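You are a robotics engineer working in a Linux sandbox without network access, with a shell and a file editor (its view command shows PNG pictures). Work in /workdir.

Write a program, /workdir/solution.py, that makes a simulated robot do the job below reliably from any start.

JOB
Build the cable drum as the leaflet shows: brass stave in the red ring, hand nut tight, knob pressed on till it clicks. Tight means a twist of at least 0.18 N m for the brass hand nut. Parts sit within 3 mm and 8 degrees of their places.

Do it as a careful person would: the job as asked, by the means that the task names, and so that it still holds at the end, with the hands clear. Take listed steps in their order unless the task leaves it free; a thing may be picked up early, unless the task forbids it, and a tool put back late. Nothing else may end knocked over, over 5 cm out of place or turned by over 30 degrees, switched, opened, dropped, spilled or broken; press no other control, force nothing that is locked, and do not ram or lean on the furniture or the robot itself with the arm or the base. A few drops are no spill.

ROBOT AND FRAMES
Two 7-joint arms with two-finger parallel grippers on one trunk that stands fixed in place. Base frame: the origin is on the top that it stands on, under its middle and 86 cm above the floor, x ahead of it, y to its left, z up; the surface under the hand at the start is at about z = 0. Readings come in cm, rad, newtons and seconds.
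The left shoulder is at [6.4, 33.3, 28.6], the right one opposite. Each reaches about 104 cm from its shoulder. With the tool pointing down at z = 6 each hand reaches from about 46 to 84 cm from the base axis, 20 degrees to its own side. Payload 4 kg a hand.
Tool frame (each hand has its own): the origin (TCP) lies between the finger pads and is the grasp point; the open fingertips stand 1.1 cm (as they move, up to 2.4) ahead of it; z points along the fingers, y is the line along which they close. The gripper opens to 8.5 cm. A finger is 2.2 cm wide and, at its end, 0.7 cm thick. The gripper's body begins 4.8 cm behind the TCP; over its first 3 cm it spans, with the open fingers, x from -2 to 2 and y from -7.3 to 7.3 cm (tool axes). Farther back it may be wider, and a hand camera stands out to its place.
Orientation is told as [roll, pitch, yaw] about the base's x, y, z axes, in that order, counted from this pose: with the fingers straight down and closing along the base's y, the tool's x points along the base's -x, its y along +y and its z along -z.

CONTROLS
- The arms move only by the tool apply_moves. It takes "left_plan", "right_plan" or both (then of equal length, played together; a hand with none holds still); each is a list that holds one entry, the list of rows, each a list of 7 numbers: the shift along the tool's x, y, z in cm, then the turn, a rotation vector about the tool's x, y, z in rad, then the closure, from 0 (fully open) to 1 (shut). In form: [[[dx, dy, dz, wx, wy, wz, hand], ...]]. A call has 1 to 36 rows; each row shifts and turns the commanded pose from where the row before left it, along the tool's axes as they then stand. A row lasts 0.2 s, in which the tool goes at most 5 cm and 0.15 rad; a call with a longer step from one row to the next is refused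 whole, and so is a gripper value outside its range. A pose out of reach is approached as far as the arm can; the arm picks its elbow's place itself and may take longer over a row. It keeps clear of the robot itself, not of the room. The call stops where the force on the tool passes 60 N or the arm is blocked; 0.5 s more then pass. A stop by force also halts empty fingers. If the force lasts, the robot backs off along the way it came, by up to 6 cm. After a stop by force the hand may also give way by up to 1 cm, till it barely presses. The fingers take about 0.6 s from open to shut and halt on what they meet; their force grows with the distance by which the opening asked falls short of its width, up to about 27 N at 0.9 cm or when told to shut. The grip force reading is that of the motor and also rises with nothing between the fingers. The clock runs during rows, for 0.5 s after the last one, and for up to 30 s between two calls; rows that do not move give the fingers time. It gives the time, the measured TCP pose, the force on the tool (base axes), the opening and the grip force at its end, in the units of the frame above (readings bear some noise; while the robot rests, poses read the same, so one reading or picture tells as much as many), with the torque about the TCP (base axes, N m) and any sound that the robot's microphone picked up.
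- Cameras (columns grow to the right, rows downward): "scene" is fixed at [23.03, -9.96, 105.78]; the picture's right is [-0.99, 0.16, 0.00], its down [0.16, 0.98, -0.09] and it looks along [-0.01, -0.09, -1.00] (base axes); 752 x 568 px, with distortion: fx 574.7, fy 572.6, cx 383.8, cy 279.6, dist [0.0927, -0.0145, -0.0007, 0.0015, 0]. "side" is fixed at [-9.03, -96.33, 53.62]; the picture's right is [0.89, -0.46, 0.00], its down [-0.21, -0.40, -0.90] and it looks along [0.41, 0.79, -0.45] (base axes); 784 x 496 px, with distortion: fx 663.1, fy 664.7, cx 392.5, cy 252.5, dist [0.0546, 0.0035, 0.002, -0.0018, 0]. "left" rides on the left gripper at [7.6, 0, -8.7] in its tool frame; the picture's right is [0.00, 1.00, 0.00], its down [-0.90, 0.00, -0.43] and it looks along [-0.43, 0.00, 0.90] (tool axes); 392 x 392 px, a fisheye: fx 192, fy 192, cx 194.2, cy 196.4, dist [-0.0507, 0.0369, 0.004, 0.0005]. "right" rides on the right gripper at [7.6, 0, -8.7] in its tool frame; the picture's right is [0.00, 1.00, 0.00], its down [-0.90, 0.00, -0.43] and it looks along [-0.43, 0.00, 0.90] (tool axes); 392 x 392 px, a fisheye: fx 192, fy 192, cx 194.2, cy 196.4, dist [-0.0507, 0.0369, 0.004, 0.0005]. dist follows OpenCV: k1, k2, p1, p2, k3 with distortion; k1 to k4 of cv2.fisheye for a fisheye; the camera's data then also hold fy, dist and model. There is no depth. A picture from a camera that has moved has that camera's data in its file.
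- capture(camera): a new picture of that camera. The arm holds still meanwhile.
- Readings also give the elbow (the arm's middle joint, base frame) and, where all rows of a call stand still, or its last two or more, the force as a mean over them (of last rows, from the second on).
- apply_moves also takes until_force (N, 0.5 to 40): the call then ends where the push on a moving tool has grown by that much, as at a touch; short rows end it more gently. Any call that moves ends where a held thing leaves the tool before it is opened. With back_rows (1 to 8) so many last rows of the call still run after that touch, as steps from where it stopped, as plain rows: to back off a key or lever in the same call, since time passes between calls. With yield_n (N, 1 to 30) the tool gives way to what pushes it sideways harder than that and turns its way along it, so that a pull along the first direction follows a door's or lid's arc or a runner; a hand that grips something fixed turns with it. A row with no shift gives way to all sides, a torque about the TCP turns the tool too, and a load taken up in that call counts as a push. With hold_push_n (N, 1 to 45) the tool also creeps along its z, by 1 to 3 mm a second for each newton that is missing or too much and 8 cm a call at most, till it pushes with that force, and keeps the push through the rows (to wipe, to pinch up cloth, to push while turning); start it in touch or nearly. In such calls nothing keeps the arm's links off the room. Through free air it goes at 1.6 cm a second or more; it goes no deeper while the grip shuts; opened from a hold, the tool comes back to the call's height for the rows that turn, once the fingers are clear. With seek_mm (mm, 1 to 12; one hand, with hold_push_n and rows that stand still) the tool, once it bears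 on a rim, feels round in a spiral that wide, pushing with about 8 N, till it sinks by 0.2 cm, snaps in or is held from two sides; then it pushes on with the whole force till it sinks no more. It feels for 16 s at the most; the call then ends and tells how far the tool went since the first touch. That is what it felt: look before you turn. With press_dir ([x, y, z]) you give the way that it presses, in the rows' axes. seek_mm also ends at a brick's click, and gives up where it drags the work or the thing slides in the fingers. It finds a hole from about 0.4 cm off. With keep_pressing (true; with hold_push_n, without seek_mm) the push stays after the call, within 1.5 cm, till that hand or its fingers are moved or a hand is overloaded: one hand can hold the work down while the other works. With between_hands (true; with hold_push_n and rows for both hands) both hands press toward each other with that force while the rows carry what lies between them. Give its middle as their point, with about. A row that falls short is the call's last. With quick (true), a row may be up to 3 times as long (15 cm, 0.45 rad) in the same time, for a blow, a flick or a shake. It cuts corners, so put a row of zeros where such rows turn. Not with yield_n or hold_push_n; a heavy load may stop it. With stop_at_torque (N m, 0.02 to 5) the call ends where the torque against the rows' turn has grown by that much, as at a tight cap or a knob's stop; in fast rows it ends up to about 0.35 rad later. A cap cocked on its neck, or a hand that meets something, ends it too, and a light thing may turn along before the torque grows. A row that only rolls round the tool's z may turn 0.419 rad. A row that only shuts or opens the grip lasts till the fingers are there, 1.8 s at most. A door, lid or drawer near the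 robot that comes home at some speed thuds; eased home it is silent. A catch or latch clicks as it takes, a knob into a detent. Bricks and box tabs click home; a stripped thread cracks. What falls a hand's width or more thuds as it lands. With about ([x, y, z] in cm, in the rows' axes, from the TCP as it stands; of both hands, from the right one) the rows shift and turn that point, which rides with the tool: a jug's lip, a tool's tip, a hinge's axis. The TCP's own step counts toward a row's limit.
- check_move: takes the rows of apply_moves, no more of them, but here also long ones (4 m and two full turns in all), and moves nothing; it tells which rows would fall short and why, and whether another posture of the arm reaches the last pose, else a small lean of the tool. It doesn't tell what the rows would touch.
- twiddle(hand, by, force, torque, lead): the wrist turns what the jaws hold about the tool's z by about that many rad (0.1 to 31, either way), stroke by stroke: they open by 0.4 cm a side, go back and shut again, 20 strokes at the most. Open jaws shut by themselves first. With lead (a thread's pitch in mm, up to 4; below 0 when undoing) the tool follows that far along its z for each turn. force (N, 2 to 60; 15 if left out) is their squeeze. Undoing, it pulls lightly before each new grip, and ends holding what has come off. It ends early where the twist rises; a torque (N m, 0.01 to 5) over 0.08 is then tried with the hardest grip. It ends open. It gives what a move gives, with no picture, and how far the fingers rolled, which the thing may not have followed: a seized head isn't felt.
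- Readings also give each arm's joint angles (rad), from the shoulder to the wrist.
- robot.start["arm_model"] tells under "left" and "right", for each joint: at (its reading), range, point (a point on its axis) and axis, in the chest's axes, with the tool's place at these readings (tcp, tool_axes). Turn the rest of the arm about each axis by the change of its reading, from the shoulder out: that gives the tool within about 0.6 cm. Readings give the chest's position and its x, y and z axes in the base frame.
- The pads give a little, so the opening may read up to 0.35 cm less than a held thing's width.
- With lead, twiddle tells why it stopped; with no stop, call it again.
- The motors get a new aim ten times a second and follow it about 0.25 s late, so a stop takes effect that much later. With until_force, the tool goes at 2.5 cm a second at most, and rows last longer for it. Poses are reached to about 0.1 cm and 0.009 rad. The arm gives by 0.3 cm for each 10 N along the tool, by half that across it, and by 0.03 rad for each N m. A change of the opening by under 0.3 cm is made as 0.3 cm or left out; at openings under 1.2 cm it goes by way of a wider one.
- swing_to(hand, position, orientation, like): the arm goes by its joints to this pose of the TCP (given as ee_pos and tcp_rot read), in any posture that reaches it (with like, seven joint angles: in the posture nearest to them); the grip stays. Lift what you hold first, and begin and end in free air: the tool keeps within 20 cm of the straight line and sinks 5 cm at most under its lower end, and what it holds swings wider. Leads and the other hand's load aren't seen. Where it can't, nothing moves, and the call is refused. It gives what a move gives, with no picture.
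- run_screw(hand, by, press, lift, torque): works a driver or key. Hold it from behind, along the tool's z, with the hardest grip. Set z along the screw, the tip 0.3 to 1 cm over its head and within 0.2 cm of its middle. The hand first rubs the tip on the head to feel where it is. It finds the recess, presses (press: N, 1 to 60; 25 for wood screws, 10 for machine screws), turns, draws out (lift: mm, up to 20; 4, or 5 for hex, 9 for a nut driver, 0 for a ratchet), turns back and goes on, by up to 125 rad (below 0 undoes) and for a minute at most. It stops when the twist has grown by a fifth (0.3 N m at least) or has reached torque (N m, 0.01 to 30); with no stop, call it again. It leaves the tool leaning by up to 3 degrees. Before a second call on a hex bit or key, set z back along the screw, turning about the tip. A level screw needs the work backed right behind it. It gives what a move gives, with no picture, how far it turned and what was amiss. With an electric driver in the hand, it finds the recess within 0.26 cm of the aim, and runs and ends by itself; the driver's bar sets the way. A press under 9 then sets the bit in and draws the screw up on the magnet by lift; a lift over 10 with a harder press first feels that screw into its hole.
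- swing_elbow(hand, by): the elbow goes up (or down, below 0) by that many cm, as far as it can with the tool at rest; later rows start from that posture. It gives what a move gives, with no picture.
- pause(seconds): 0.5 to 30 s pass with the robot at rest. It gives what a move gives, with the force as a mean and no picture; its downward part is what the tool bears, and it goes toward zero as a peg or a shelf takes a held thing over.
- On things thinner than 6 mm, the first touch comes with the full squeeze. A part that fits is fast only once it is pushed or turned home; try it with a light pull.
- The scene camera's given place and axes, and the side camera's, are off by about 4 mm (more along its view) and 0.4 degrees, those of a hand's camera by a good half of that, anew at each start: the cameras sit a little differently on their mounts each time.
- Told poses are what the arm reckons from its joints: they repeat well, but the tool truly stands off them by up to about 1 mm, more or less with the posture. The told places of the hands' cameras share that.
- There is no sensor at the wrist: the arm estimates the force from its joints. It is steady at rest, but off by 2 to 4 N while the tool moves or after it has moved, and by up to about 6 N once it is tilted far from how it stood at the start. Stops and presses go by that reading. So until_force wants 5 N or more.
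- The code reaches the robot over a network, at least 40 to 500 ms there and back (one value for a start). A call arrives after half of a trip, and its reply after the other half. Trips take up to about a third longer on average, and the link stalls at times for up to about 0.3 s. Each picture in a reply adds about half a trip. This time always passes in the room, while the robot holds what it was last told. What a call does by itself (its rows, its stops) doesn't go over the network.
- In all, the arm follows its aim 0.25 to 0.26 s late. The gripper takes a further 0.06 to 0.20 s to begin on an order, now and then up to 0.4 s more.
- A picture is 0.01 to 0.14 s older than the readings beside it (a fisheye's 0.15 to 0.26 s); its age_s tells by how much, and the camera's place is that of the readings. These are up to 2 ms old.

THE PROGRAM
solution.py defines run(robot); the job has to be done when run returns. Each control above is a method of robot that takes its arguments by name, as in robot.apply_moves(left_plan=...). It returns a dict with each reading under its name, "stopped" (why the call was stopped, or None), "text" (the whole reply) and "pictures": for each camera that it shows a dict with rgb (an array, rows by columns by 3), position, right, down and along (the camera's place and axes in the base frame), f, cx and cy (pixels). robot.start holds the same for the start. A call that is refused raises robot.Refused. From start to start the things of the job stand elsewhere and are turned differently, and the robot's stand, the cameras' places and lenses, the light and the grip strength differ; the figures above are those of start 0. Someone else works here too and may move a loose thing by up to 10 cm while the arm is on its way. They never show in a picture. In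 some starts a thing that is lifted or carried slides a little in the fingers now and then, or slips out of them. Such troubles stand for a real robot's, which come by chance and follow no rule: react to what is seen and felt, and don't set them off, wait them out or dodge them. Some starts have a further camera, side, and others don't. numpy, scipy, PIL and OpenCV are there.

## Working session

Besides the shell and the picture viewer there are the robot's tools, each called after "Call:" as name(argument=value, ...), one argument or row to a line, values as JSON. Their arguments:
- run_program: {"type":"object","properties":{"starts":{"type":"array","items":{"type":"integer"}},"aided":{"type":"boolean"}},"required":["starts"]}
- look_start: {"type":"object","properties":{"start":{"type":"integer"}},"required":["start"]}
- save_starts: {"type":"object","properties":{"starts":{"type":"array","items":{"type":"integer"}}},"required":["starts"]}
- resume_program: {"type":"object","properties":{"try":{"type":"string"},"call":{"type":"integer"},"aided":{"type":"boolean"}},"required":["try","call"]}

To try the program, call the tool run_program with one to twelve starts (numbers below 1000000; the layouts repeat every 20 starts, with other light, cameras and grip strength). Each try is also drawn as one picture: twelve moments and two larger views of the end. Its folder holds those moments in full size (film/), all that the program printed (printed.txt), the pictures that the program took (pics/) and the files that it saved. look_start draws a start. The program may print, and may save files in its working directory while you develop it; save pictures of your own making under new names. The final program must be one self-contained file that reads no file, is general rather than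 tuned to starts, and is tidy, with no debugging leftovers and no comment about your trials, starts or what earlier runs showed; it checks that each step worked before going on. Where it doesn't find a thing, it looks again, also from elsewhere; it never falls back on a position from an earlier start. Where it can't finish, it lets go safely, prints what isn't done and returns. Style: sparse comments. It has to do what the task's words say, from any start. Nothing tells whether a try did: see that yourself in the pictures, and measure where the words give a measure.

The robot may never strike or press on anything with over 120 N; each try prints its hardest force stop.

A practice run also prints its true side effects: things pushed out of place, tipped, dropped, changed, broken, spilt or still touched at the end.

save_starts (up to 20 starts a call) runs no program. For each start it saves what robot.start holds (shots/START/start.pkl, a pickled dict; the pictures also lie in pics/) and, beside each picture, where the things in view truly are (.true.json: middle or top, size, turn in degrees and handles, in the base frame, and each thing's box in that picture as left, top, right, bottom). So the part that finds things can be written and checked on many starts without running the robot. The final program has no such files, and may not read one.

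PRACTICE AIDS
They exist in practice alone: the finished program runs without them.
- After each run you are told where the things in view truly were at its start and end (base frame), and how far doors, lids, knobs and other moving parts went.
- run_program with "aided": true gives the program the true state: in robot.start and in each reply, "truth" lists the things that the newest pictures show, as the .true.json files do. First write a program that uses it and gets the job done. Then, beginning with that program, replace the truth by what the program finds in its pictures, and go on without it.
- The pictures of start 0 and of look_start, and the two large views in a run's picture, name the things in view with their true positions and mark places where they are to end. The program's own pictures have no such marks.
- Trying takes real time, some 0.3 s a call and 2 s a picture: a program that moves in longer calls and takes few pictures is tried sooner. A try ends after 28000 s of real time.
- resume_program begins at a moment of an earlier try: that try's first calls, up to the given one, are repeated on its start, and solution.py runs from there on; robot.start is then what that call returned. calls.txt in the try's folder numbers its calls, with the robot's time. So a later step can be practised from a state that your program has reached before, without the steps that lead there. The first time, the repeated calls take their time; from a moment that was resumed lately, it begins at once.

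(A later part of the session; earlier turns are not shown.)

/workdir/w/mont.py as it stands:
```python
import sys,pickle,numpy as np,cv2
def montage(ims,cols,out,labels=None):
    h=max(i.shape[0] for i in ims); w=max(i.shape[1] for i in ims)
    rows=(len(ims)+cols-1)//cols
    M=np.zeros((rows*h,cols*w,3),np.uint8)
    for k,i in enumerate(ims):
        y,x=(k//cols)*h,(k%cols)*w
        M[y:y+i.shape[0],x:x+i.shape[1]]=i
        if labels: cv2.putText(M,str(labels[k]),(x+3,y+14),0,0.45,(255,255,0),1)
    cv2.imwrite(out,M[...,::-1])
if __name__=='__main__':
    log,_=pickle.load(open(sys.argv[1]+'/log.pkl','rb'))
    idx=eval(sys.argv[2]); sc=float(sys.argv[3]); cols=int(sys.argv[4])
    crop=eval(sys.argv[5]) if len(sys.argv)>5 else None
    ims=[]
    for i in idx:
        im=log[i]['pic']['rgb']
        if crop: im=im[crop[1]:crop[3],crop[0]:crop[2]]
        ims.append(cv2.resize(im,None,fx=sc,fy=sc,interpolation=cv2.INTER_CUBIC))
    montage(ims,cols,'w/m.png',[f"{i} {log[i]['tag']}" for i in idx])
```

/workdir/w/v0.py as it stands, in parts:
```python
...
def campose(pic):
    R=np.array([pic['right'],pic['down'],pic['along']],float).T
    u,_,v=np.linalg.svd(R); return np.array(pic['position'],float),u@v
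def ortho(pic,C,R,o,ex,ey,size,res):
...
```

View /workdir/w/m.png

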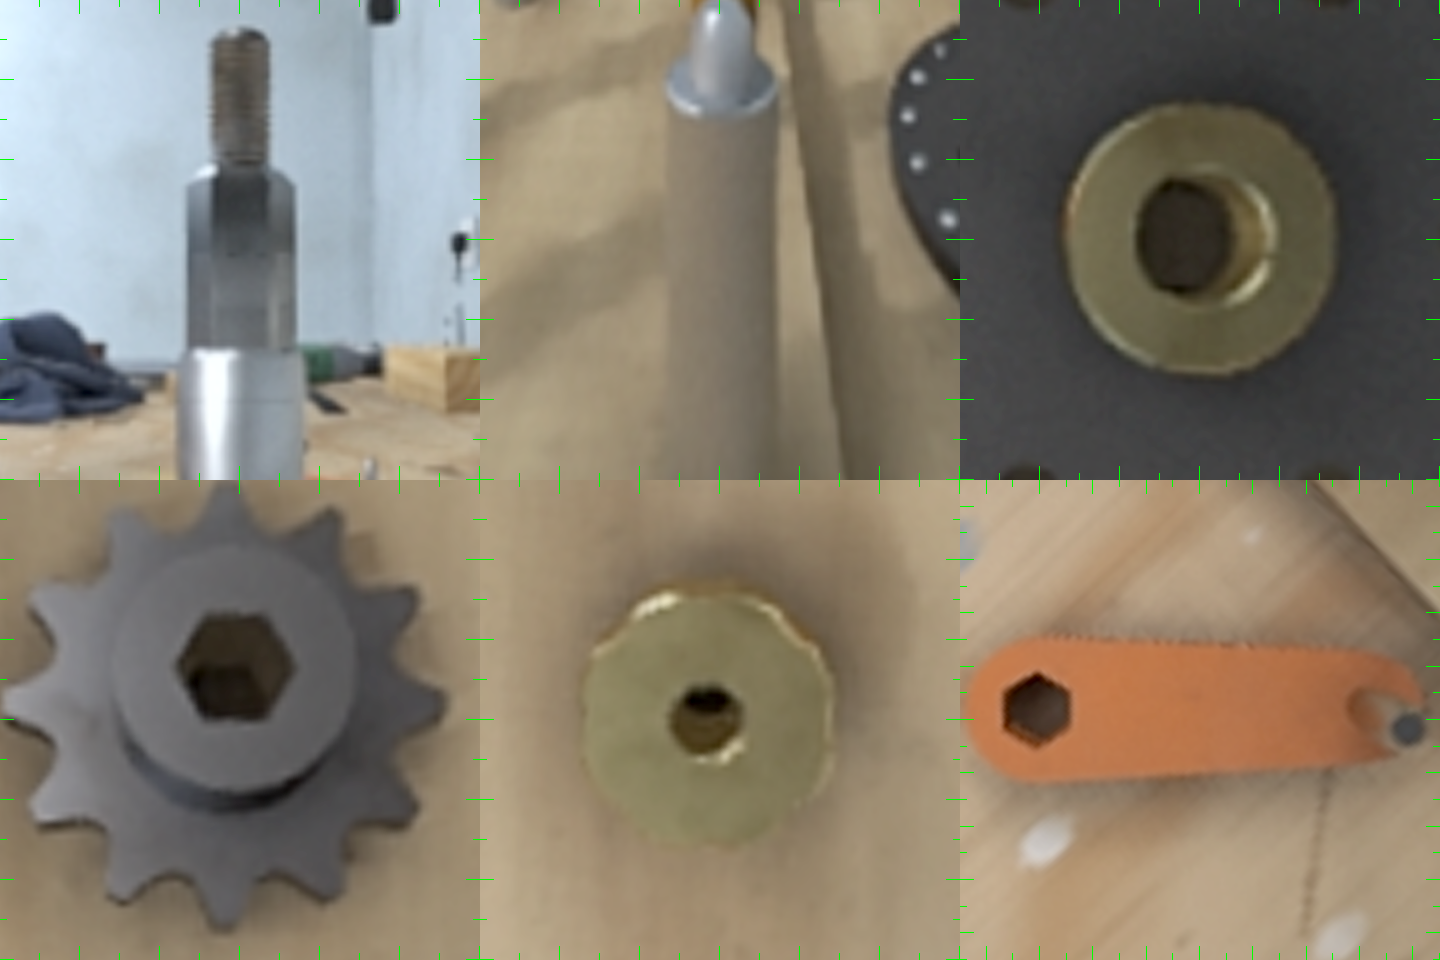

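```bash
cd /workdir; cat > src/10_geom.py <<'E'
"""Builds the cable drum of the leaflet. Lengths are in cm, angles in rad, poses 4x4 matrices."""
import itertools

import cv2
import numpy as np
from scipy import ndimage
from scipy.spatial.transform import Rotation

EX, EY, EZ = np.eye(3)
HANDS = ('left', 'right')


# ---------------------------------------------------------------- geometry

def unit(v):
    return v / (np.linalg.norm(v, axis=-1, keepdims=True) + 1e-12)


def turn(vector):
    return Rotation.from_rotvec(vector).as_matrix()


def turn_vector(rot):
    return Rotation.from_matrix(rot).as_rotvec()


def frame(pos=(0, 0, 0), rot=np.eye(3)):
    pose = np.eye(4)
    pose[:3, :3], pose[:3, 3] = rot, pos
    return pose


def spin(angle):
    return frame(rot=turn(EZ * angle))


def raised(pose, height):
    return frame(EZ * height) @ pose


def inverse(pose):
    return frame(-pose[:3, 3] @ pose[:3, :3], pose[:3, :3].T)


def carry(pose, points):
    return points @ pose[:3, :3].T + pose[:3, 3]


def local(pose, points):
    return (points - pose[:3, 3]) @ pose[:3, :3]


def heading(pose):
    return np.arctan2(pose[1, 0], pose[0, 0])


def tilt(pose):
    return np.arccos(np.clip(pose[2, 2], -1, 1))


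def wrap(angle, period=2 * np.pi):
    return (angle + period / 2) % period - period / 2


def polar(radius, angle):
    return np.stack([radius * np.cos(angle), radius * np.sin(angle)], -1)


def around(count, first=0.0):
    return first + np.arange(count) * 2 * np.pi / count


def swing(a, b):
    """The shortest turn that takes direction a to direction b."""
    axis = np.cross(a, b)
    if np.linalg.norm(axis) < 1e-9:
        axis = np.cross(a, EX if abs(a[0]) < 0.9 else EY)
    return turn(unit(axis) * np.arccos(np.clip(a @ b, -1, 1)))


def between(a, b, share):
    rot = a[:3, :3] @ turn(turn_vector(a[:3, :3].T @ b[:3, :3]) * share)
    return frame(a[:3, 3] + (b[:3, 3] - a[:3, 3]) * share, rot)


def apart(a, b):
    return np.linalg.norm(a[:3, 3] - b[:3, 3]), np.linalg.norm(turn_vector(a[:3, :3].T @ b[:3, :3]))


# ---------------------------------------------------------------- shapes

class Outline:
    """A circle (given its radius) or a star-shaped polygon (given its corners, anticlockwise)."""

    def __init__(self, shape):
        self.round = np.isscalar(shape)
        if self.round:
            self.reach = shape
            angles = around(int(np.clip(shape * 28, 12, 72)))
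            self.points, self.normals = polar(shape, angles), polar(1.0, angles)
            return
        corners = np.asarray(shape, float)
        sides = np.roll(corners, -1, 0) - corners
        lengths = np.linalg.norm(sides, axis=1)
        ends = np.cumsum(lengths)

        def walk(count):
            way = (np.arange(count) + 0.5) * ends[-1] / count
            i = np.searchsorted(ends, way)
            return corners[i] + sides[i] * (1 - (ends[i] - way) / lengths[i])[:, None], unit(sides[i])

        self.points, along = walk(6 * int(np.clip(ends[-1] / 1.3, 3, 16)))
        self.normals = along[:, ::-1] * (1, -1)
        dense = walk(360)[0]
        angles = np.arctan2(dense[:, 1], dense[:, 0])
        self.radii = np.interp(around(360, -np.pi), angles, np.linalg.norm(dense, axis=1), period=2 * np.pi)
        self.reach = self.radii.max()

    def depth(self, xy):
        radius = np.hypot(xy[..., 0], xy[..., 1])
        if self.round:
            return self.reach - radius
        index = np.rint(np.degrees(np.arctan2(xy[..., 1], xy[..., 0])) + 180).astype(int) % 360
        return self.radii[index] - radius

    def grazed(self, eye):
        """Points at which a line of sight from eye touches the outline."""
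        if self.round:
            distance = np.hypot(*eye)
            if distance <= self.reach:
                return np.zeros((0, 2))
            side = np.arccos(self.reach / distance)
            return polar(self.reach, np.arctan2(eye[1], eye[0]) + np.array([side, -side]))
        facing = ((eye - self.points) * self.normals).sum(1) > 0
        change = np.flatnonzero(facing != np.roll(facing, -1))
        return (self.points[change] + np.roll(self.points, -1, 0)[change]) / 2


def with_z(xy, z):
    return np.column_stack([xy, np.broadcast_to(z, len(xy))])


def rim(outline, z, at=(0, 0)):
    return with_z(outline.points + at, z), with_z(outline.normals[:, ::-1] * (-1, 1), 0)


class Tube:
    """An upright prism with an optional bore."""

    def __init__(self, outer, z0, z1, stuff, bore=None, at=(0, 0), face=None):
        self.outer, self.bore = Outline(outer), None if bore is None else Outline(bore)
        self.z0, self.z1, self.at = z0, z1, np.array(at, float)
        self.rims = [rim(o, z, self.at) for o in (self.outer, self.bore) if o for z in (z0, z1)]
        self.stuff, self.face = stuff, face or stuff

    def silhouette(self, eye):
        heights = np.arange(self.z0 + 0.25, self.z1 - 0.2, 0.25)
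        feet = self.outer.grazed(eye[:2] - self.at) + self.at
        points = with_z(np.repeat(feet, len(heights), 0), np.tile(heights, len(feet)))
        return points, np.broadcast_to(EZ, points.shape)

    def hides(self, points, ways):
        rise = np.where(np.abs(ways[:, 2]) < 1e-6, 1e-6, ways[:, 2])
        a, b = (self.z0 + 0.01 - points[:, 2]) / rise, (self.z1 - 0.01 - points[:, 2]) / rise
        near, far = np.maximum(np.minimum(a, b), 0.0), np.minimum(np.maximum(a, b), 1.0)
        start, step = points[:, :2] - self.at, ways[:, :2]
        closest = -(start * step).sum(1) / ((step * step).sum(1) + 1e-9)
        span = self.outer.reach / (np.linalg.norm(step, axis=1) + 1e-9)
        offsets = np.array([0.0] if self.outer.round else [-1, -0.6, -0.3, 0, 0.3, 0.6, 1])
        shares = np.clip(closest[:, None] + span[:, None] * offsets, near[:, None], far[:, None])
        hit = (self.outer.depth(start[:, None] + step[:, None] * shares[..., None]) > 0.03).any(1)
        if self.bore:
            hit &= np.minimum(self.bore.depth(start + step * near[:, None]),
                              self.bore.depth(start + step * far[:, None])) < -0.03
        return hit & (near < far)

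    def skin(self, pitch=0.3):
        """Points of the surface, with their normals and what they are made of."""
        line = np.arange(-self.outer.reach, self.outer.reach, pitch) + pitch / 2
        grid = np.stack(np.meshgrid(line, line), -1).reshape(-1, 2)
        keep = self.outer.depth(grid) > 0.08
        if self.bore:
            keep &= self.bore.depth(grid) < -0.08
        cap = grid[keep] + self.at
        yield with_z(cap, self.z1), np.tile(EZ, (len(cap), 1)), self.face
        yield with_z(cap, self.z0), np.tile(-EZ, (len(cap), 1)), self.face
        for z in np.arange(self.z0 + 0.15, self.z1 - 0.05, pitch):
            yield with_z(self.outer.points + self.at, z), with_z(self.outer.normals, 0), self.stuff

    def hull(self):
        return np.vstack([with_z(self.outer.points + self.at, z) for z in (self.z0, self.z1)])

    def distance(self, points):
        side = -self.outer.depth(points[..., :2] - self.at)
        end = np.maximum(self.z0 - points[..., 2], points[..., 2] - self.z1)
        return np.hypot(np.maximum(side, 0), np.maximum(end, 0)) + np.minimum(np.maximum(side, end), 0)


def directions(count):
    z = 1 - (2 * np.arange(count) + 1) / count
    return with_z(polar(np.sqrt(1 - z * z), np.arange(count) * 2.39996), z)


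class Ball:
    rims = []

    def __init__(self, radius, z, stuff):
        self.radius, self.centre, self.stuff = radius, EZ * z, stuff

    def silhouette(self, eye):
        sine = self.radius / np.linalg.norm(eye - self.centre)
        rot = swing(EZ, unit(eye - self.centre))
        ring = polar(1.0, around(40))
        points = with_z(ring * np.sqrt(1 - sine ** 2), sine) * self.radius
        return points @ rot.T + self.centre, with_z(ring[:, ::-1] * (-1, 1), 0) @ rot.T

    def hides(self, points, ways):
        start = points - self.centre
        share = np.clip(-(start * ways).sum(1) / (ways * ways).sum(1), 0, 1)
        return np.linalg.norm(start + ways * share[:, None], axis=1) < self.radius - 0.03

    def skin(self):
        normals = directions(280)
        yield normals * self.radius + self.centre, normals, self.stuff

    def hull(self):
        return directions(120) * self.radius + self.centre

    def distance(self, points):
        return np.linalg.norm(points - self.centre, axis=-1) - self.radius


class Body:
    """Solids and printed circles (radius, z, centre). The z axis is the one that ends up vertical."""

    def __init__(self, name, solids, marks=()):
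        self.name, self.solids = name, solids
        rims = [r for s in solids for r in s.rims] + [rim(Outline(r), z, at) for r, z, at in marks]
        self.rims = np.vstack([r[0] for r in rims]), np.vstack([r[1] for r in rims])
        self.hull = np.vstack([s.hull() for s in solids])
        self.middle = (self.hull.min(0) + self.hull.max(0)) / 2
        self.height = self.hull[:, 2].max()
        self.reach = np.linalg.norm(self.hull - self.middle, axis=1).max()
        skin = [piece for s in solids for piece in s.skin()]
        self.skin, self.normals = np.vstack([p[0] for p in skin]), np.vstack([p[1] for p in skin])
        self.stuffs = np.concatenate([np.full(len(p[0]), p[2]) for p in skin])

    def hides(self, points, eye):
        ways = eye - points
        return np.any([s.hides(points, ways) for s in self.solids], 0)

    def edges(self, eye):
        """Points and tangents of the edges that show from eye."""
        lines = [self.rims] + [s.silhouette(eye) for s in self.solids]
        points, tangents = np.vstack([l[0] for l in lines]), np.vstack([l[1] for l in lines])
        seen = ~self.hides(points, eye)
        return points[seen], tangents[seen]

    def faces(self, eye):
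        front = np.flatnonzero((unit(eye - self.skin) * self.normals).sum(1) > 0.2)
        front = front[~self.hides(self.skin[front], eye)]
        return self.skin[front], self.normals[front], self.stuffs[front]

    def distance(self, points):
        return np.min([s.distance(points) for s in self.solids], 0)


def hexagon(across_flats):
    return polar(across_flats / np.sqrt(3), around(6, np.pi / 6))


def box(x0, x1, y0, y1, z0, z1):
    w, d = abs(x1 - x0) / 2, abs(y1 - y0) / 2
    return Tube([(w, d), (-w, d), (-w, -d), (w, -d)], z0, z1, 0, at=((x0 + x1) / 2, (y0 + y1) / 2))


E
cat > src/20_parts.py <<'E'
# ---------------------------------------------------------------- the parts

WOOD, BLACK, GREY, MIRROR, BRASS, AMBER, ORANGE, RED, BLUE, PAPER = range(10)
HOLES = polar(4.2, around(6, -np.pi / 2))
CRANK_THROW = 6.0

BASE = Body('drum shaft', [
    Tube(6.5, 0, 1.2, BLACK), Tube(0.8, 1.2, 10.8, MIRROR),
    Tube(hexagon(1.2), 10.8, 12.95, MIRROR), Tube(0.39, 13.0, 14.65, MIRROR)],
    [(0.43, 1.2, at) for at in HOLES] + [(1.15, 1.2, HOLES[0])])
SLEEVE = Body('sleeve', [Tube(1.3, 0, 5.0, MIRROR, 0.85)])
SILVER_STAVE, BRASS_STAVE = (
    Body(name, [Tube(0.7, 0.9, 5.9, stuff), Tube(0.38, 0.05, 0.9, stuff), Tube(0.38, 5.9, 6.75, stuff)])
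    for name, stuff in (('silver stave', MIRROR), ('brass stave', AMBER)))
FLANGE = Body('top flange', [Tube(6.0, 0, 0.7, BLACK, 0.85), Tube(1.7, 0.7, 2.2, BRASS, 0.85)],
              [(0.47, 0.7, at) for at in HOLES])
BEARING = Body('bearing', [Tube(1.75, 0, 1.0, MIRROR, 1.5), Tube(1.5, 0, 1.0, RED, 1.1),
                           Tube(1.1, 0, 1.0, MIRROR, 0.85)])
COLLAR = Body('collar', [Tube(1.3, 0, 1.4, BLUE, 0.85)])
TEETH = polar(np.tile([2.75, 2.75, 2.25, 2.13, 2.25], 12),
              (around(12)[:, None] + np.radians([-2, 2, 8, 15, 22])).ravel())
SPROCKET = Body('sprocket', [Tube(TEETH, 0, 0.35, GREY, hexagon(1.27)), Tube(1.45, 0.35, 1.3, GREY, hexagon(1.27))])
LEVER = np.vstack([polar(1.05, np.linspace(-1.52, 1.52, 9)) + (CRANK_THROW / 2, 0),
                   polar(1.35, np.linspace(1.52, 4.763, 11)) - (CRANK_THROW / 2, 0)])
CRANK = Body('crank arm', [Tube(LEVER, 0, 1.0, ORANGE, at=(CRANK_THROW / 2, 0)),
                           Tube(0.4, 1.0, 2.9, MIRROR, at=(CRANK_THROW, 0))], [(hexagon(1.27), 1.0, (0, 0))])
WASHER = Body('washer', [Tube(1.3, 0, 0.4, GREY, 0.45)])
NUT = Body('hand nut', [Tube(1.56, 0, 1.6, BRASS, 0.42)])
KNOB = Body('knob', [Ball(1.5, 2.1, BLACK), Tube(0.8, 0, 0.9, BLACK, 0.4)])


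E
cat > src/30_vision.py <<'E'
# ---------------------------------------------------------------- pictures

TOOL_DOWN = np.diag([-1.0, 1.0, -1.0])
MIX = np.array([[0.58, 0.58, 0.58], [1.4, -1.4, 0], [0.7, 0.7, -1.4]], np.float32)


def camera_pose(picture):
    u, _, v = np.linalg.svd(np.column_stack([picture['right'], picture['down'], picture['along']]))
    return frame(picture['position'], u @ v)


def sample(image, uv):
    uv = np.asarray(uv, np.float32)
    values = cv2.remap(image, uv.reshape(-1, uv.shape[-2], 2), None, cv2.INTER_LINEAR,
                       borderMode=cv2.BORDER_REPLICATE)
    return values.reshape(uv.shape[:-1] + image.shape[2:])


class Mount:
    """Where a camera sits on what carries it."""

    def __init__(self, pose):
        self.pose = pose


class Shot:
    """A picture, where it was taken from, and the (body, pose) pairs that stand in its way."""

    def __init__(self, picture, mount, carrier=np.eye(4), blockers=()):
        self.mount, self.carrier, self.blockers = mount, carrier, list(blockers)
        self.rgb = np.asarray(picture['rgb'], np.float32)
        self.mixed = self.rgb @ MIX.T
        self.focal = np.array([picture['f'], picture.get('fy', picture['f'])])
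        self.centre = np.array([picture['cx'], picture['cy']])
        self.fisheye = picture.get('model') == 'fisheye'
        self.dist = np.r_[picture.get('dist', []), np.zeros(5)]

    @property
    def pose(self):
        return self.carrier @ self.mount.pose

    @property
    def eye(self):
        return self.pose[:3, 3]

    def project(self, points):
        x, y, z = np.moveaxis(local(self.pose, points), -1, 0)
        k = self.dist
        if self.fisheye:
            r = np.hypot(x, y) + 1e-9
            t = np.minimum(np.arctan2(r, z), 1.4)
            t2 = t * t
            scale = t * (1 + t2 * (k[0] + t2 * (k[1] + t2 * (k[2] + t2 * k[3])))) / r
            u, v = x * scale, y * scale
        else:
            z = np.maximum(z, 0.7 * np.hypot(x, y) + 1e-6)
            x, y = x / z, y / z
            r2 = x * x + y * y
            scale = 1 + r2 * (k[0] + r2 * (k[1] + r2 * k[4]))
            u = x * scale + 2 * k[2] * x * y + k[3] * (r2 + 2 * x * x)
            v = y * scale + k[2] * (r2 + 2 * y * y) + 2 * k[3] * x * y
        return np.stack([u, v], -1) * self.focal + self.centre

    def slopes(self, points):
        """Pixels of the points and how they move per cm along each axis."""
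        uv = self.project(points[:, None] + np.vstack([np.zeros(3), np.eye(3) * 0.01]))
        return uv[:, 0], (uv[:, 1:] - uv[:, :1]) * 100

    def shows(self, points, others=()):
        uv = self.project(points)
        ok = ((uv > 4) & (uv < np.array(self.rgb.shape[1::-1]) - 5)).all(-1)
        if self.fisheye:
            ok &= np.linalg.norm(uv - self.centre, axis=-1) < 1.08 * self.focal[0]
        eye = self.eye
        for body, pose in self.blockers + list(others):
            ok &= ~body.hides(local(pose, points), local(pose, eye))
        return ok

    def outline(self, body, pose, others=()):
        """Visible edge points of a body: their places, pixels, image normals and slopes."""
        points, tangents = body.edges(local(pose, self.eye))
        points, tangents = carry(pose, points), tangents @ pose[:3, :3].T
        uv, slopes = self.slopes(points)
        along = np.einsum('ni,nij->nj', tangents, slopes)
        ok = self.shows(points, others) & (np.linalg.norm(along, axis=1) > 0.3 * np.abs(slopes).max((1, 2)))
        return points[ok], uv[ok], unit(along[ok, ::-1] * (1, -1)), slopes[ok]

    def find_edges(self, uv, normals, reach):
        """How far along each normal the picture has an edge, and how strong that is."""
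        steps = np.arange(-reach - 1.5, reach + 1.6, 0.5)
        line = uv[:, None] + normals[:, None] * steps[:, None]
        aside = normals[:, None, ::-1] * (0.8, -0.8)
        profile = sum(sample(self.mixed, line + k * aside) for k in (-1, 0, 1)) / 3
        change = np.linalg.norm(profile[:, 3:] - profile[:, :-3], axis=2) / 1.5
        steps = steps[2:-2] + 0.25
        steps = np.r_[steps[0] - 0.5, steps][1:change.shape[1] - 1]
        before, here, after = change[:, :-2], change[:, 1:-1], change[:, 2:]
        merit = np.sqrt(here) * np.exp(-0.7 * (steps / reach) ** 2) * ((here >= before) & (here > after))
        rows, best = np.arange(len(uv)), merit.argmax(1)
        a, b, c = before[rows, best], here[rows, best], after[rows, best]
        offset = steps[best] + 0.25 * np.clip((a - c) / np.minimum(a - 2 * b + c, -1e-6), -1, 1)
        return offset, b * (merit[rows, best] > 0)


class Fit:
    def __init__(self, body, pose, support, count, spread):
        self.body, self.pose, self.support, self.count, self.spread = body, pose, support, count, spread


FREE = np.array([3, 3, 3, 1, 1, 1])
FLAT = np.array([3, 3, 0.01, 1e-4, 1e-4, 1])


def fit(body, pose, shots, slack=FREE, reaches=(3, 2, 1.5, 1.5), others=(), axes=np.eye(3), mount=None):
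    """Moves a body till its edges lie on those of the shots.

    slack is how far it is expected to shift along and turn about the axes. A mount is corrected along with it.
    """
    slack = np.r_[slack, [0.3] * 3 + [0.01] * 3 if mount else []]
    gone, support, count, spread = np.zeros(len(slack)), 0.0, 0, slack
    for reach in reaches:
        pivot = carry(pose, body.middle)
        rows, offsets, strengths = [], [], []
        for shot in shots:
            points, uv, normals, slopes = shot.outline(body, pose, others)
            if len(points) < 4:
                continue
            offset, strength = shot.find_edges(uv, normals, reach)
            pull = np.einsum('nij,nj->ni', slopes, normals)
            row = [pull @ axes, np.cross(points - pivot, pull) @ axes]
            if mount:
                rot = shot.pose[:3, :3] * (shot.mount is mount)
                row += [-pull @ rot, -np.cross(points - shot.eye, pull) @ rot]
            rows.append(np.hstack(row))
            offsets.append(offset)
            strengths.append(strength)
        if not rows:
            break
        rows, offsets, strengths = np.vstack(rows), np.concatenate(offsets), np.concatenate(strengths)
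        trust = np.clip((strengths - 2.5) / 9, 0, 1)
        step = np.zeros(len(slack))
        for width in np.geomspace(reach, max(0.3, reach / 5), 5):
            weights = trust / (1 + ((offsets - rows @ step) / width) ** 2) ** 2
            normal = rows.T @ (rows * weights[:, None]) + np.diag(slack ** -2.0)
            step = np.linalg.solve(normal, rows.T @ (weights * offsets) - gone / slack ** 2)
        gone += step
        pose = frame(pivot + axes @ step[:3], turn(axes @ step[3:6])) @ frame(-pivot) @ pose
        if mount:
            mount.pose = mount.pose @ frame(step[6:9], turn(step[9:]))
        support = np.mean(trust * np.exp(-((offsets - rows @ step) / 0.7) ** 2))
        count, spread = len(offsets), np.sqrt(np.diag(np.linalg.inv(normal)))
    return Fit(body, pose, support, count, spread)


E
cat > w/build.py <<'E'
import glob,sys
src=''.join(open(f).read() for f in sorted(glob.glob('/workdir/src/*.py')))
open('/workdir/w/sol.py','w').write(src)
if len(sys.argv)>1:
    extra=''.join(open(f).read() for f in sys.argv[1:] if f!='final')
    open('/workdir/solution.py','w').write(src+('\n\n'+extra if extra else ''))
E
cat > w/dbg.py <<'E'
import pickle,sys,numpy as np,cv2
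from sol import *
from mont import montage
np.set_printoptions(precision=3,suppress=True,linewidth=200)
def toolpose(r,h): return frame(r[h+'_ee_pos'],Rotation.from_euler('xyz',r[h+'_tcp_rot']).as_matrix()@TOOL_DOWN)
CAM0=frame([7.58,0,-8.73],Rotation.from_euler('xyz',[-0.4437,0,np.pi/2]).as_matrix())
def overlay(shot,items,size=360,pad=1.25,others=(),gamma=.8):
    b,p=items[0]
    uv=shot.project(carry(p,b.hull)); c=(uv.min(0)+uv.max(0))/2; half=max((uv.max(0)-uv.min(0)).max()/2*pad,12)
    s=size/(2*half)
    A=np.array([[s,0,size/2-s*c[0]],[0,s,size/2-s*c[1]]])
    im=cv2.warpAffine(shot.rgb,A,(size,size),flags=cv2.INTER_CUBIC).clip(0,255)
    im=np.ascontiguousarray((255*(im/255)**gamma).astype(np.uint8))
    for b,p in items:
        _,uv,n,_=shot.outline(b,p,others)
        for u in uv@A[:,:2].T+A[:,2]:
            cv2.circle(im,(int(u[0]*16),int(u[1]*16)),14,(0,255,0),-1,cv2.LINE_AA,4)
    return im
def pstr(p): return f"{p[:3,3]} yaw {np.degrees(heading(p)):.1f} tilt {np.degrees(tilt(p)):.1f}"
E
cat > w/t1.py <<'E'
from dbg import *
log,mv=pickle.load(open('runs/004_start0/log.pkl','rb'))
M={h:Mount(CAM0.copy()) for h in HANDS}
S={i:Shot(l['pic'],M[l['cam']],toolpose(l['r'],l['cam'])) for i,l in enumerate(log) if l['cam'] in HANDS}
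p=frame([32.2,-15.1,0])@spin(np.radians(31))
sh=[S[i] for i in (0,1,3,4,5,6)]
f=fit(BASE,p,sh,np.array([3,3,1,1e-4,1e-4,1]),(5,4,3,2,1.5,1.5,1.2),mount=M['left'])
print(pstr(f.pose),f.support,f.count,f.spread); d=inverse(CAM0)@M['left'].pose; print(d[:3,3],turn_vector(d[:3,:3]))
ims=[overlay(S[i],[(BASE,f.pose)],pad=1.05) for i in (1,6)]
def T(b,pos,yaw,idx):
    f=fit(b,frame(pos)@spin(np.radians(yaw)),[S[i] for i in idx],np.array([3,3,1,1e-4,1e-4,1]),(5,4,3,2,1.5,1.5))
    print(b.name,pstr(f.pose),round(f.support,2),f.count)
    ims.append(overlay(S[idx[0]],[(b,f.pose)]))
T(FLANGE,[38.1,4.5,1],-90,[8,7,9,10]);T(SILVER_STAVE,[28.6,10.3,1.1],0,[10,7,4])
T(BEARING,[26.1,-47.4,0],0,[22,23]);T(COLLAR,[22.5,-36.1,1],0,[23,22]);T(SPROCKET,[29.1,-33.5,1],-90,[23,24]);T(WASHER,[29.1,-42,1.8],0,[23,22,21])
T(NUT,[35.6,-40.5,1],0,[24,23,21]);T(KNOB,[40.2,-29.1,1],0,[26,24]);T(CRANK,[37.1-2.7*.682,-49.9-2.7*.731,0],47,[21,24,25]);T(SLEEVE,[22.6,-30.7,1],0,[5,3,6])
montage(ims,4,'w/m.png')
E
python3 w/build.py; python3 w/t1.py
```

```text
[ 32.248 -15.056   0.031] yaw 30.8 tilt 0.0 0.6511415097653528 1785 [0.014 0.013 0.029 0.    0.    0.004 0.019 0.035 0.017 0.001 0.001 0.001]
[ 0.07   0.003 -0.026] [-0.01   0.004  0.001]
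top flange [38.14   4.539  0.978] yaw -90.0 tilt 0.0 0.68 1151
silver stave [28.631 10.312  1.113] yaw 0.0 tilt 0.0 0.48 214
bearing [ 25.9   -47.373   0.071] yaw -0.0 tilt 0.0 0.56 547
collar [ 22.604 -36.046   1.153] yaw 0.0 tilt 0.0 0.3 187
sprocket [ 28.908 -33.377   1.443] yaw -90.3 tilt 0.0 0.53 486
washer [ 28.878 -41.865   2.054] yaw -0.0 tilt 0.0 0.62 216
hand nut [ 35.424 -40.393   1.291] yaw -0.0 tilt 0.0 0.49 256
knob [ 39.979 -28.798   0.943] yaw 0.0 tilt 0.0 0.51 98
crank arm [ 34.907 -51.925   0.252] yaw 47.4 tilt 0.0 0.45 469
sleeve [ 22.638 -30.601   1.019] yaw 0.0 tilt 0.0 0.68 337
```

View /workdir/w/m.png

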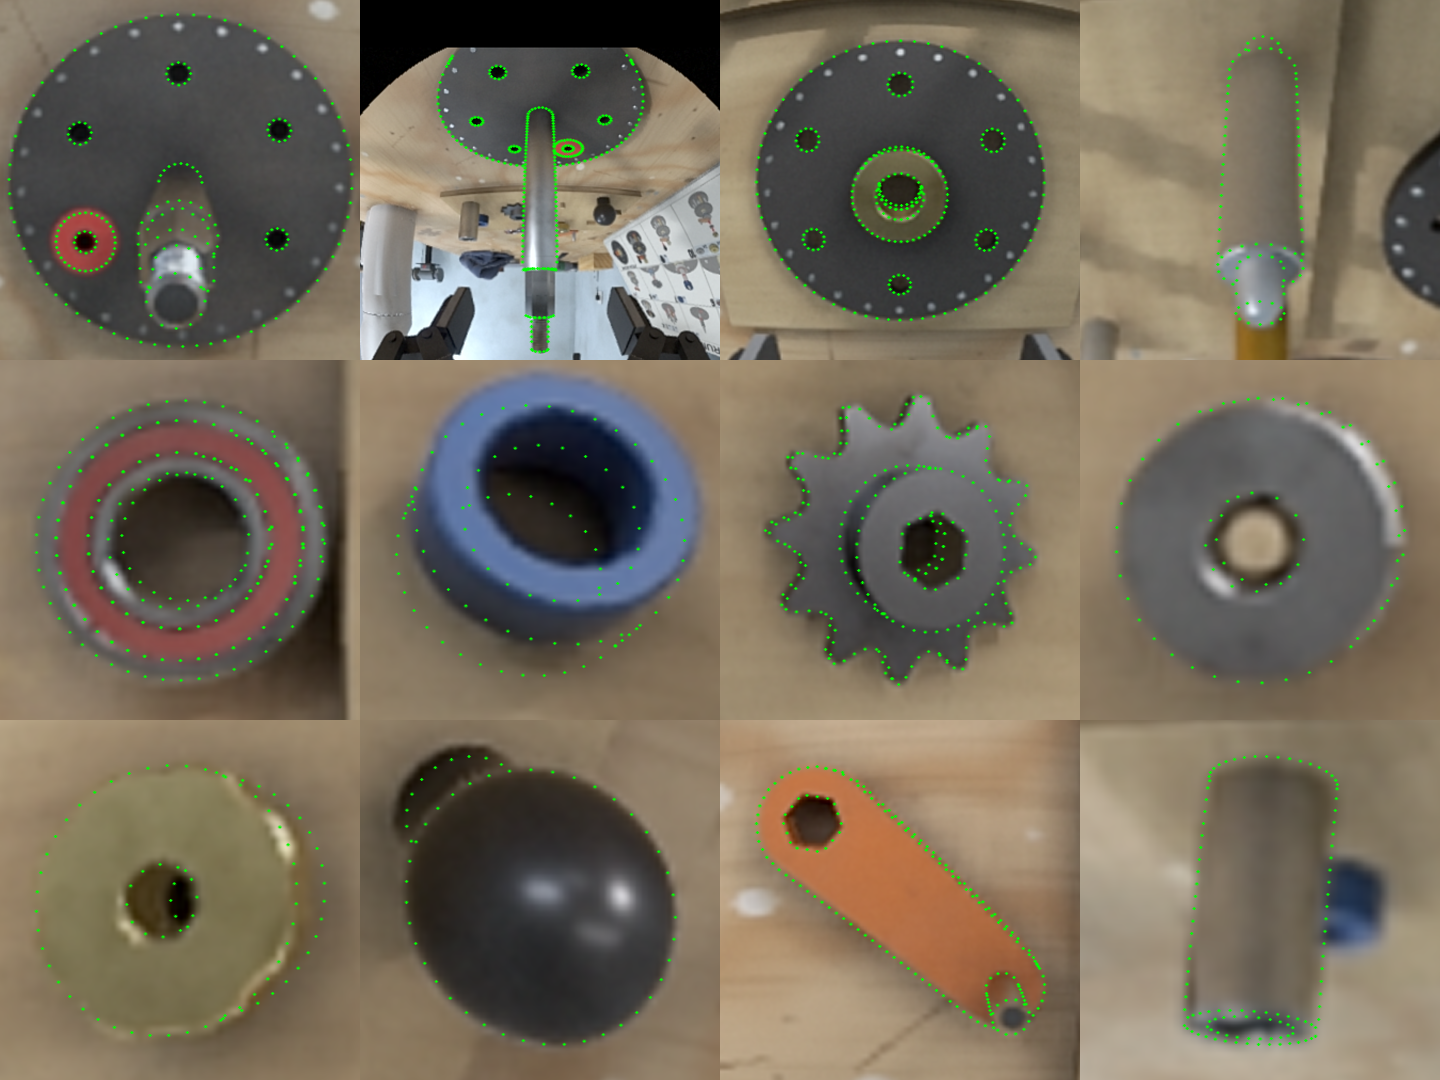

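```bash
cd /workdir; cat > w/room.py <<'E'
from dbg import *
def start(s): return pickle.load(open(f'shots/{s}/start.pkl','rb'))
def room(s): return np.eye(4) if s%20 in(0,7,11) else inverse(frame([20,-60,0])@spin(np.pi/4))
def shot(s,c):
    st=start(s);p=st['pictures'][c]
    return Shot(p,Mount(inverse(room(s))@camera_pose(p)))
def ray(sh,uv):
    from scipy.optimize import least_squares
    f=lambda a: sh.project(carry(sh.pose,np.r_[a,1.]))-uv
    a=least_squares(f,[0,0]).x
    return sh.eye,unit(sh.pose[:3,:3]@np.r_[a,1])
def tri(obs):
    A=np.zeros((3,3));b=np.zeros(3);R=[ray(shot(s,c),np.array(uv,float)) for s,c,uv in obs]
    for o,d in R: M=np.eye(3)-np.outer(d,d);A+=M;b+=M@o
    p=np.linalg.solve(A,b); return p,[round(np.linalg.norm(np.cross(p-o,d)),2) for o,d in R]
def onz(s,c,uv,z=0):
    o,d=ray(shot(s,c),np.array(uv,float)); return o+d*(z-o[2])/d[2]
E
cat > w/r1.py <<'E'
from room import *
print('leaf BL',tri([(0,'scene',(234,320)),(12,'scene',(362,216)),(1,'side',(206,297)),(12,'side',(271,322)),(15,'side',(196,317))]))
print('leaf BR',tri([(0,'scene',(208,101)),(12,'scene',(524,277)),(0,'side',(698,438)),(12,'side',(408,261))]))
print('leaf TL',tri([(1,'side',(84,118)),(0,'side',(580,114)),(12,'side',(192,149)),(15,'side',(80,133))]))
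print('leaf TR',tri([(0,'scene',(41,33)),(12,'scene',(587,167)),(1,'side',(233,69)),(12,'side',(335,132))]))
print('cab front bottom left',tri([(0,'side',(477,43)),(1,'side',(58,72)),(12,'side',(169,89)),(12,'scene',(303,88))]))
print('cab front bottom right',tri([(12,'scene',(518,160)),(3,'side',(669,90)),(13,'side',(356,113))]))
print('cab back bottom left',tri([(12,'side',(95,86)),(13,'side',(106,105))]))
for s in range(20): print(s,shot(s,'scene').eye,shot(s,'side').eye)
ims=[cv2.resize(shot(s,c).rgb.astype(np.uint8),(752,568)) for s,c in((5,'scene'),(14,'scene'),(9,'scene'),(18,'scene'))]
montage(ims,2,'w/m.png')
E
python3 w/r1.py
```

```text
leaf BL (array([ 47.831, -17.131,   2.179]), [np.float64(1.3), np.float64(0.87), np.float64(3.53), np.float64(2.36), np.float64(0.95)])
leaf BR (array([ 49.476, -59.039,  -0.436]), [np.float64(0.71), np.float64(0.36), np.float64(0.72), np.float64(0.4)])
leaf TL (array([ 63.059, -19.421,  26.762]), [np.float64(3.29), np.float64(0.52), np.float64(3.12), np.float64(0.49)])
leaf TR (array([ 62.517, -58.161,  26.939]), [np.float64(0.63), np.float64(1.04), np.float64(5.04), np.float64(4.29)])
cab front bottom left (array([53.006, -5.652, 36.481]), [np.float64(0.29), np.float64(2.19), np.float64(1.62), np.float64(0.89)])
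cab front bottom right (array([ 56.313, -46.078,  35.299]), [np.float64(1.41), np.float64(1.27), np.float64(0.43)])
cab back bottom left (array([70.801, -5.657, 36.08 ]), [np.float64(0.27), np.float64(0.27)])
0 [ 23.03  -9.96 105.78] [ -9.03 -96.33  53.62]
1 [ 27.99 -52.42 104.11] [ 1.912 54.325 50.56 ]
2 [ -0.082 -45.236 101.13 ] [  -3.108 -134.571   58.56 ]
3 [  7.088 -34.572 109.43 ] [  -6.474 -104.321   48.7  ]
4 [  1.382 -51.366 101.86 ] [-39.821  43.011  41.92 ]
5 [ -6.46  -25.818 138.58 ] [-36.59   44.418  33.73 ]
6 [ 25.162 -27.572 105.82 ] [-46.447  79.533  37.3  ]
7 [ 19.67  -2.63 106.69] [   8.31 -110.14   39.13]
8 [ 20.262 -45.808 104.43 ] [-26.238  51.32   42.31 ]
9 [  8.672 -40.569 106.92 ] [-37.53  40.31  54.23]
10 [  7.413 -42.803 101.75 ] [-25.474  46.752  38.18 ]
11 [  3.94  -9.08 103.77] [ -10.37 -135.33   47.8 ]
12 [  7.534 -38.879 104.75 ] [-18.806  56.135  38.84 ]
13 [ 34.722 -42.93  105.75 ] [-42.834  35.304  32.37 ]
14 [ 17.773 -57.843 136.61 ] [-25.538  53.519  34.48 ]
15 [ 24.822  -8.565 106.6  ] [ 3.821 63.998 34.15 ]
16 [ 28.994 -22.382 107.38 ] [-19.308  53.526  44.23 ]
17 [  7.795 -51.416 100.47 ] [-30.084  35.099  48.21 ]
18 [ 28.591  -5.447 105.35 ] [-9.493 55.845 48.95 ]
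19 [ 10.108 -42.542 105.68 ] [-33.818  45.338  43.36 ]
```

View /workdir/w/m.png

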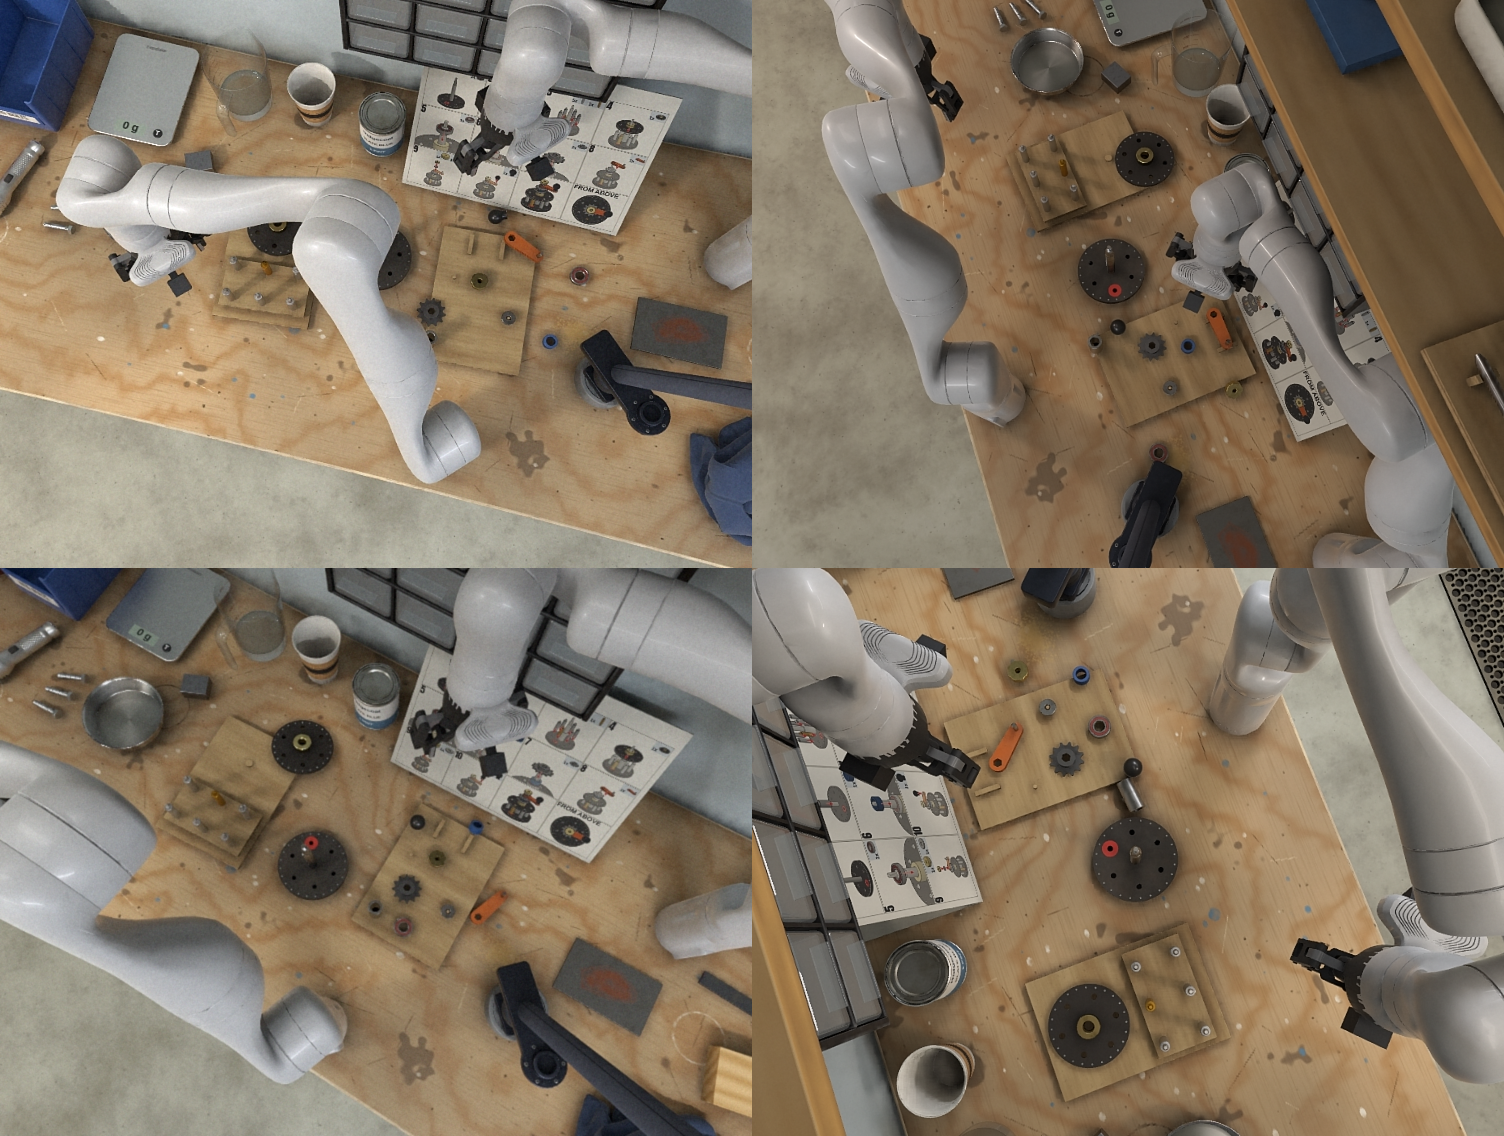

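```bash
cd /workdir; cat > w/r2.py <<'E'
from room import *
def orth(sh,z=0,res=.3):
    xs=np.arange(75,-5,-res);ys=np.arange(30,-75,-res)
    P=np.stack([*np.meshgrid(xs,ys,indexing='ij'),np.full((len(xs),len(ys)),z)],-1)
    im=sample(sh.rgb,sh.project(P)).astype(np.uint8).copy()
    for x in range(0,75,10): im[int((75-x)/res),::6]=(0,255,0)
    for y in range(-70,30,10): im[::6,int((30-y)/res)]=(0,255,0)
    return im
montage([orth(shot(s,'scene')) for s in range(20)],4,'w/m.png',range(20))
E
python3 w/r2.py
```

```text
(no output)
```

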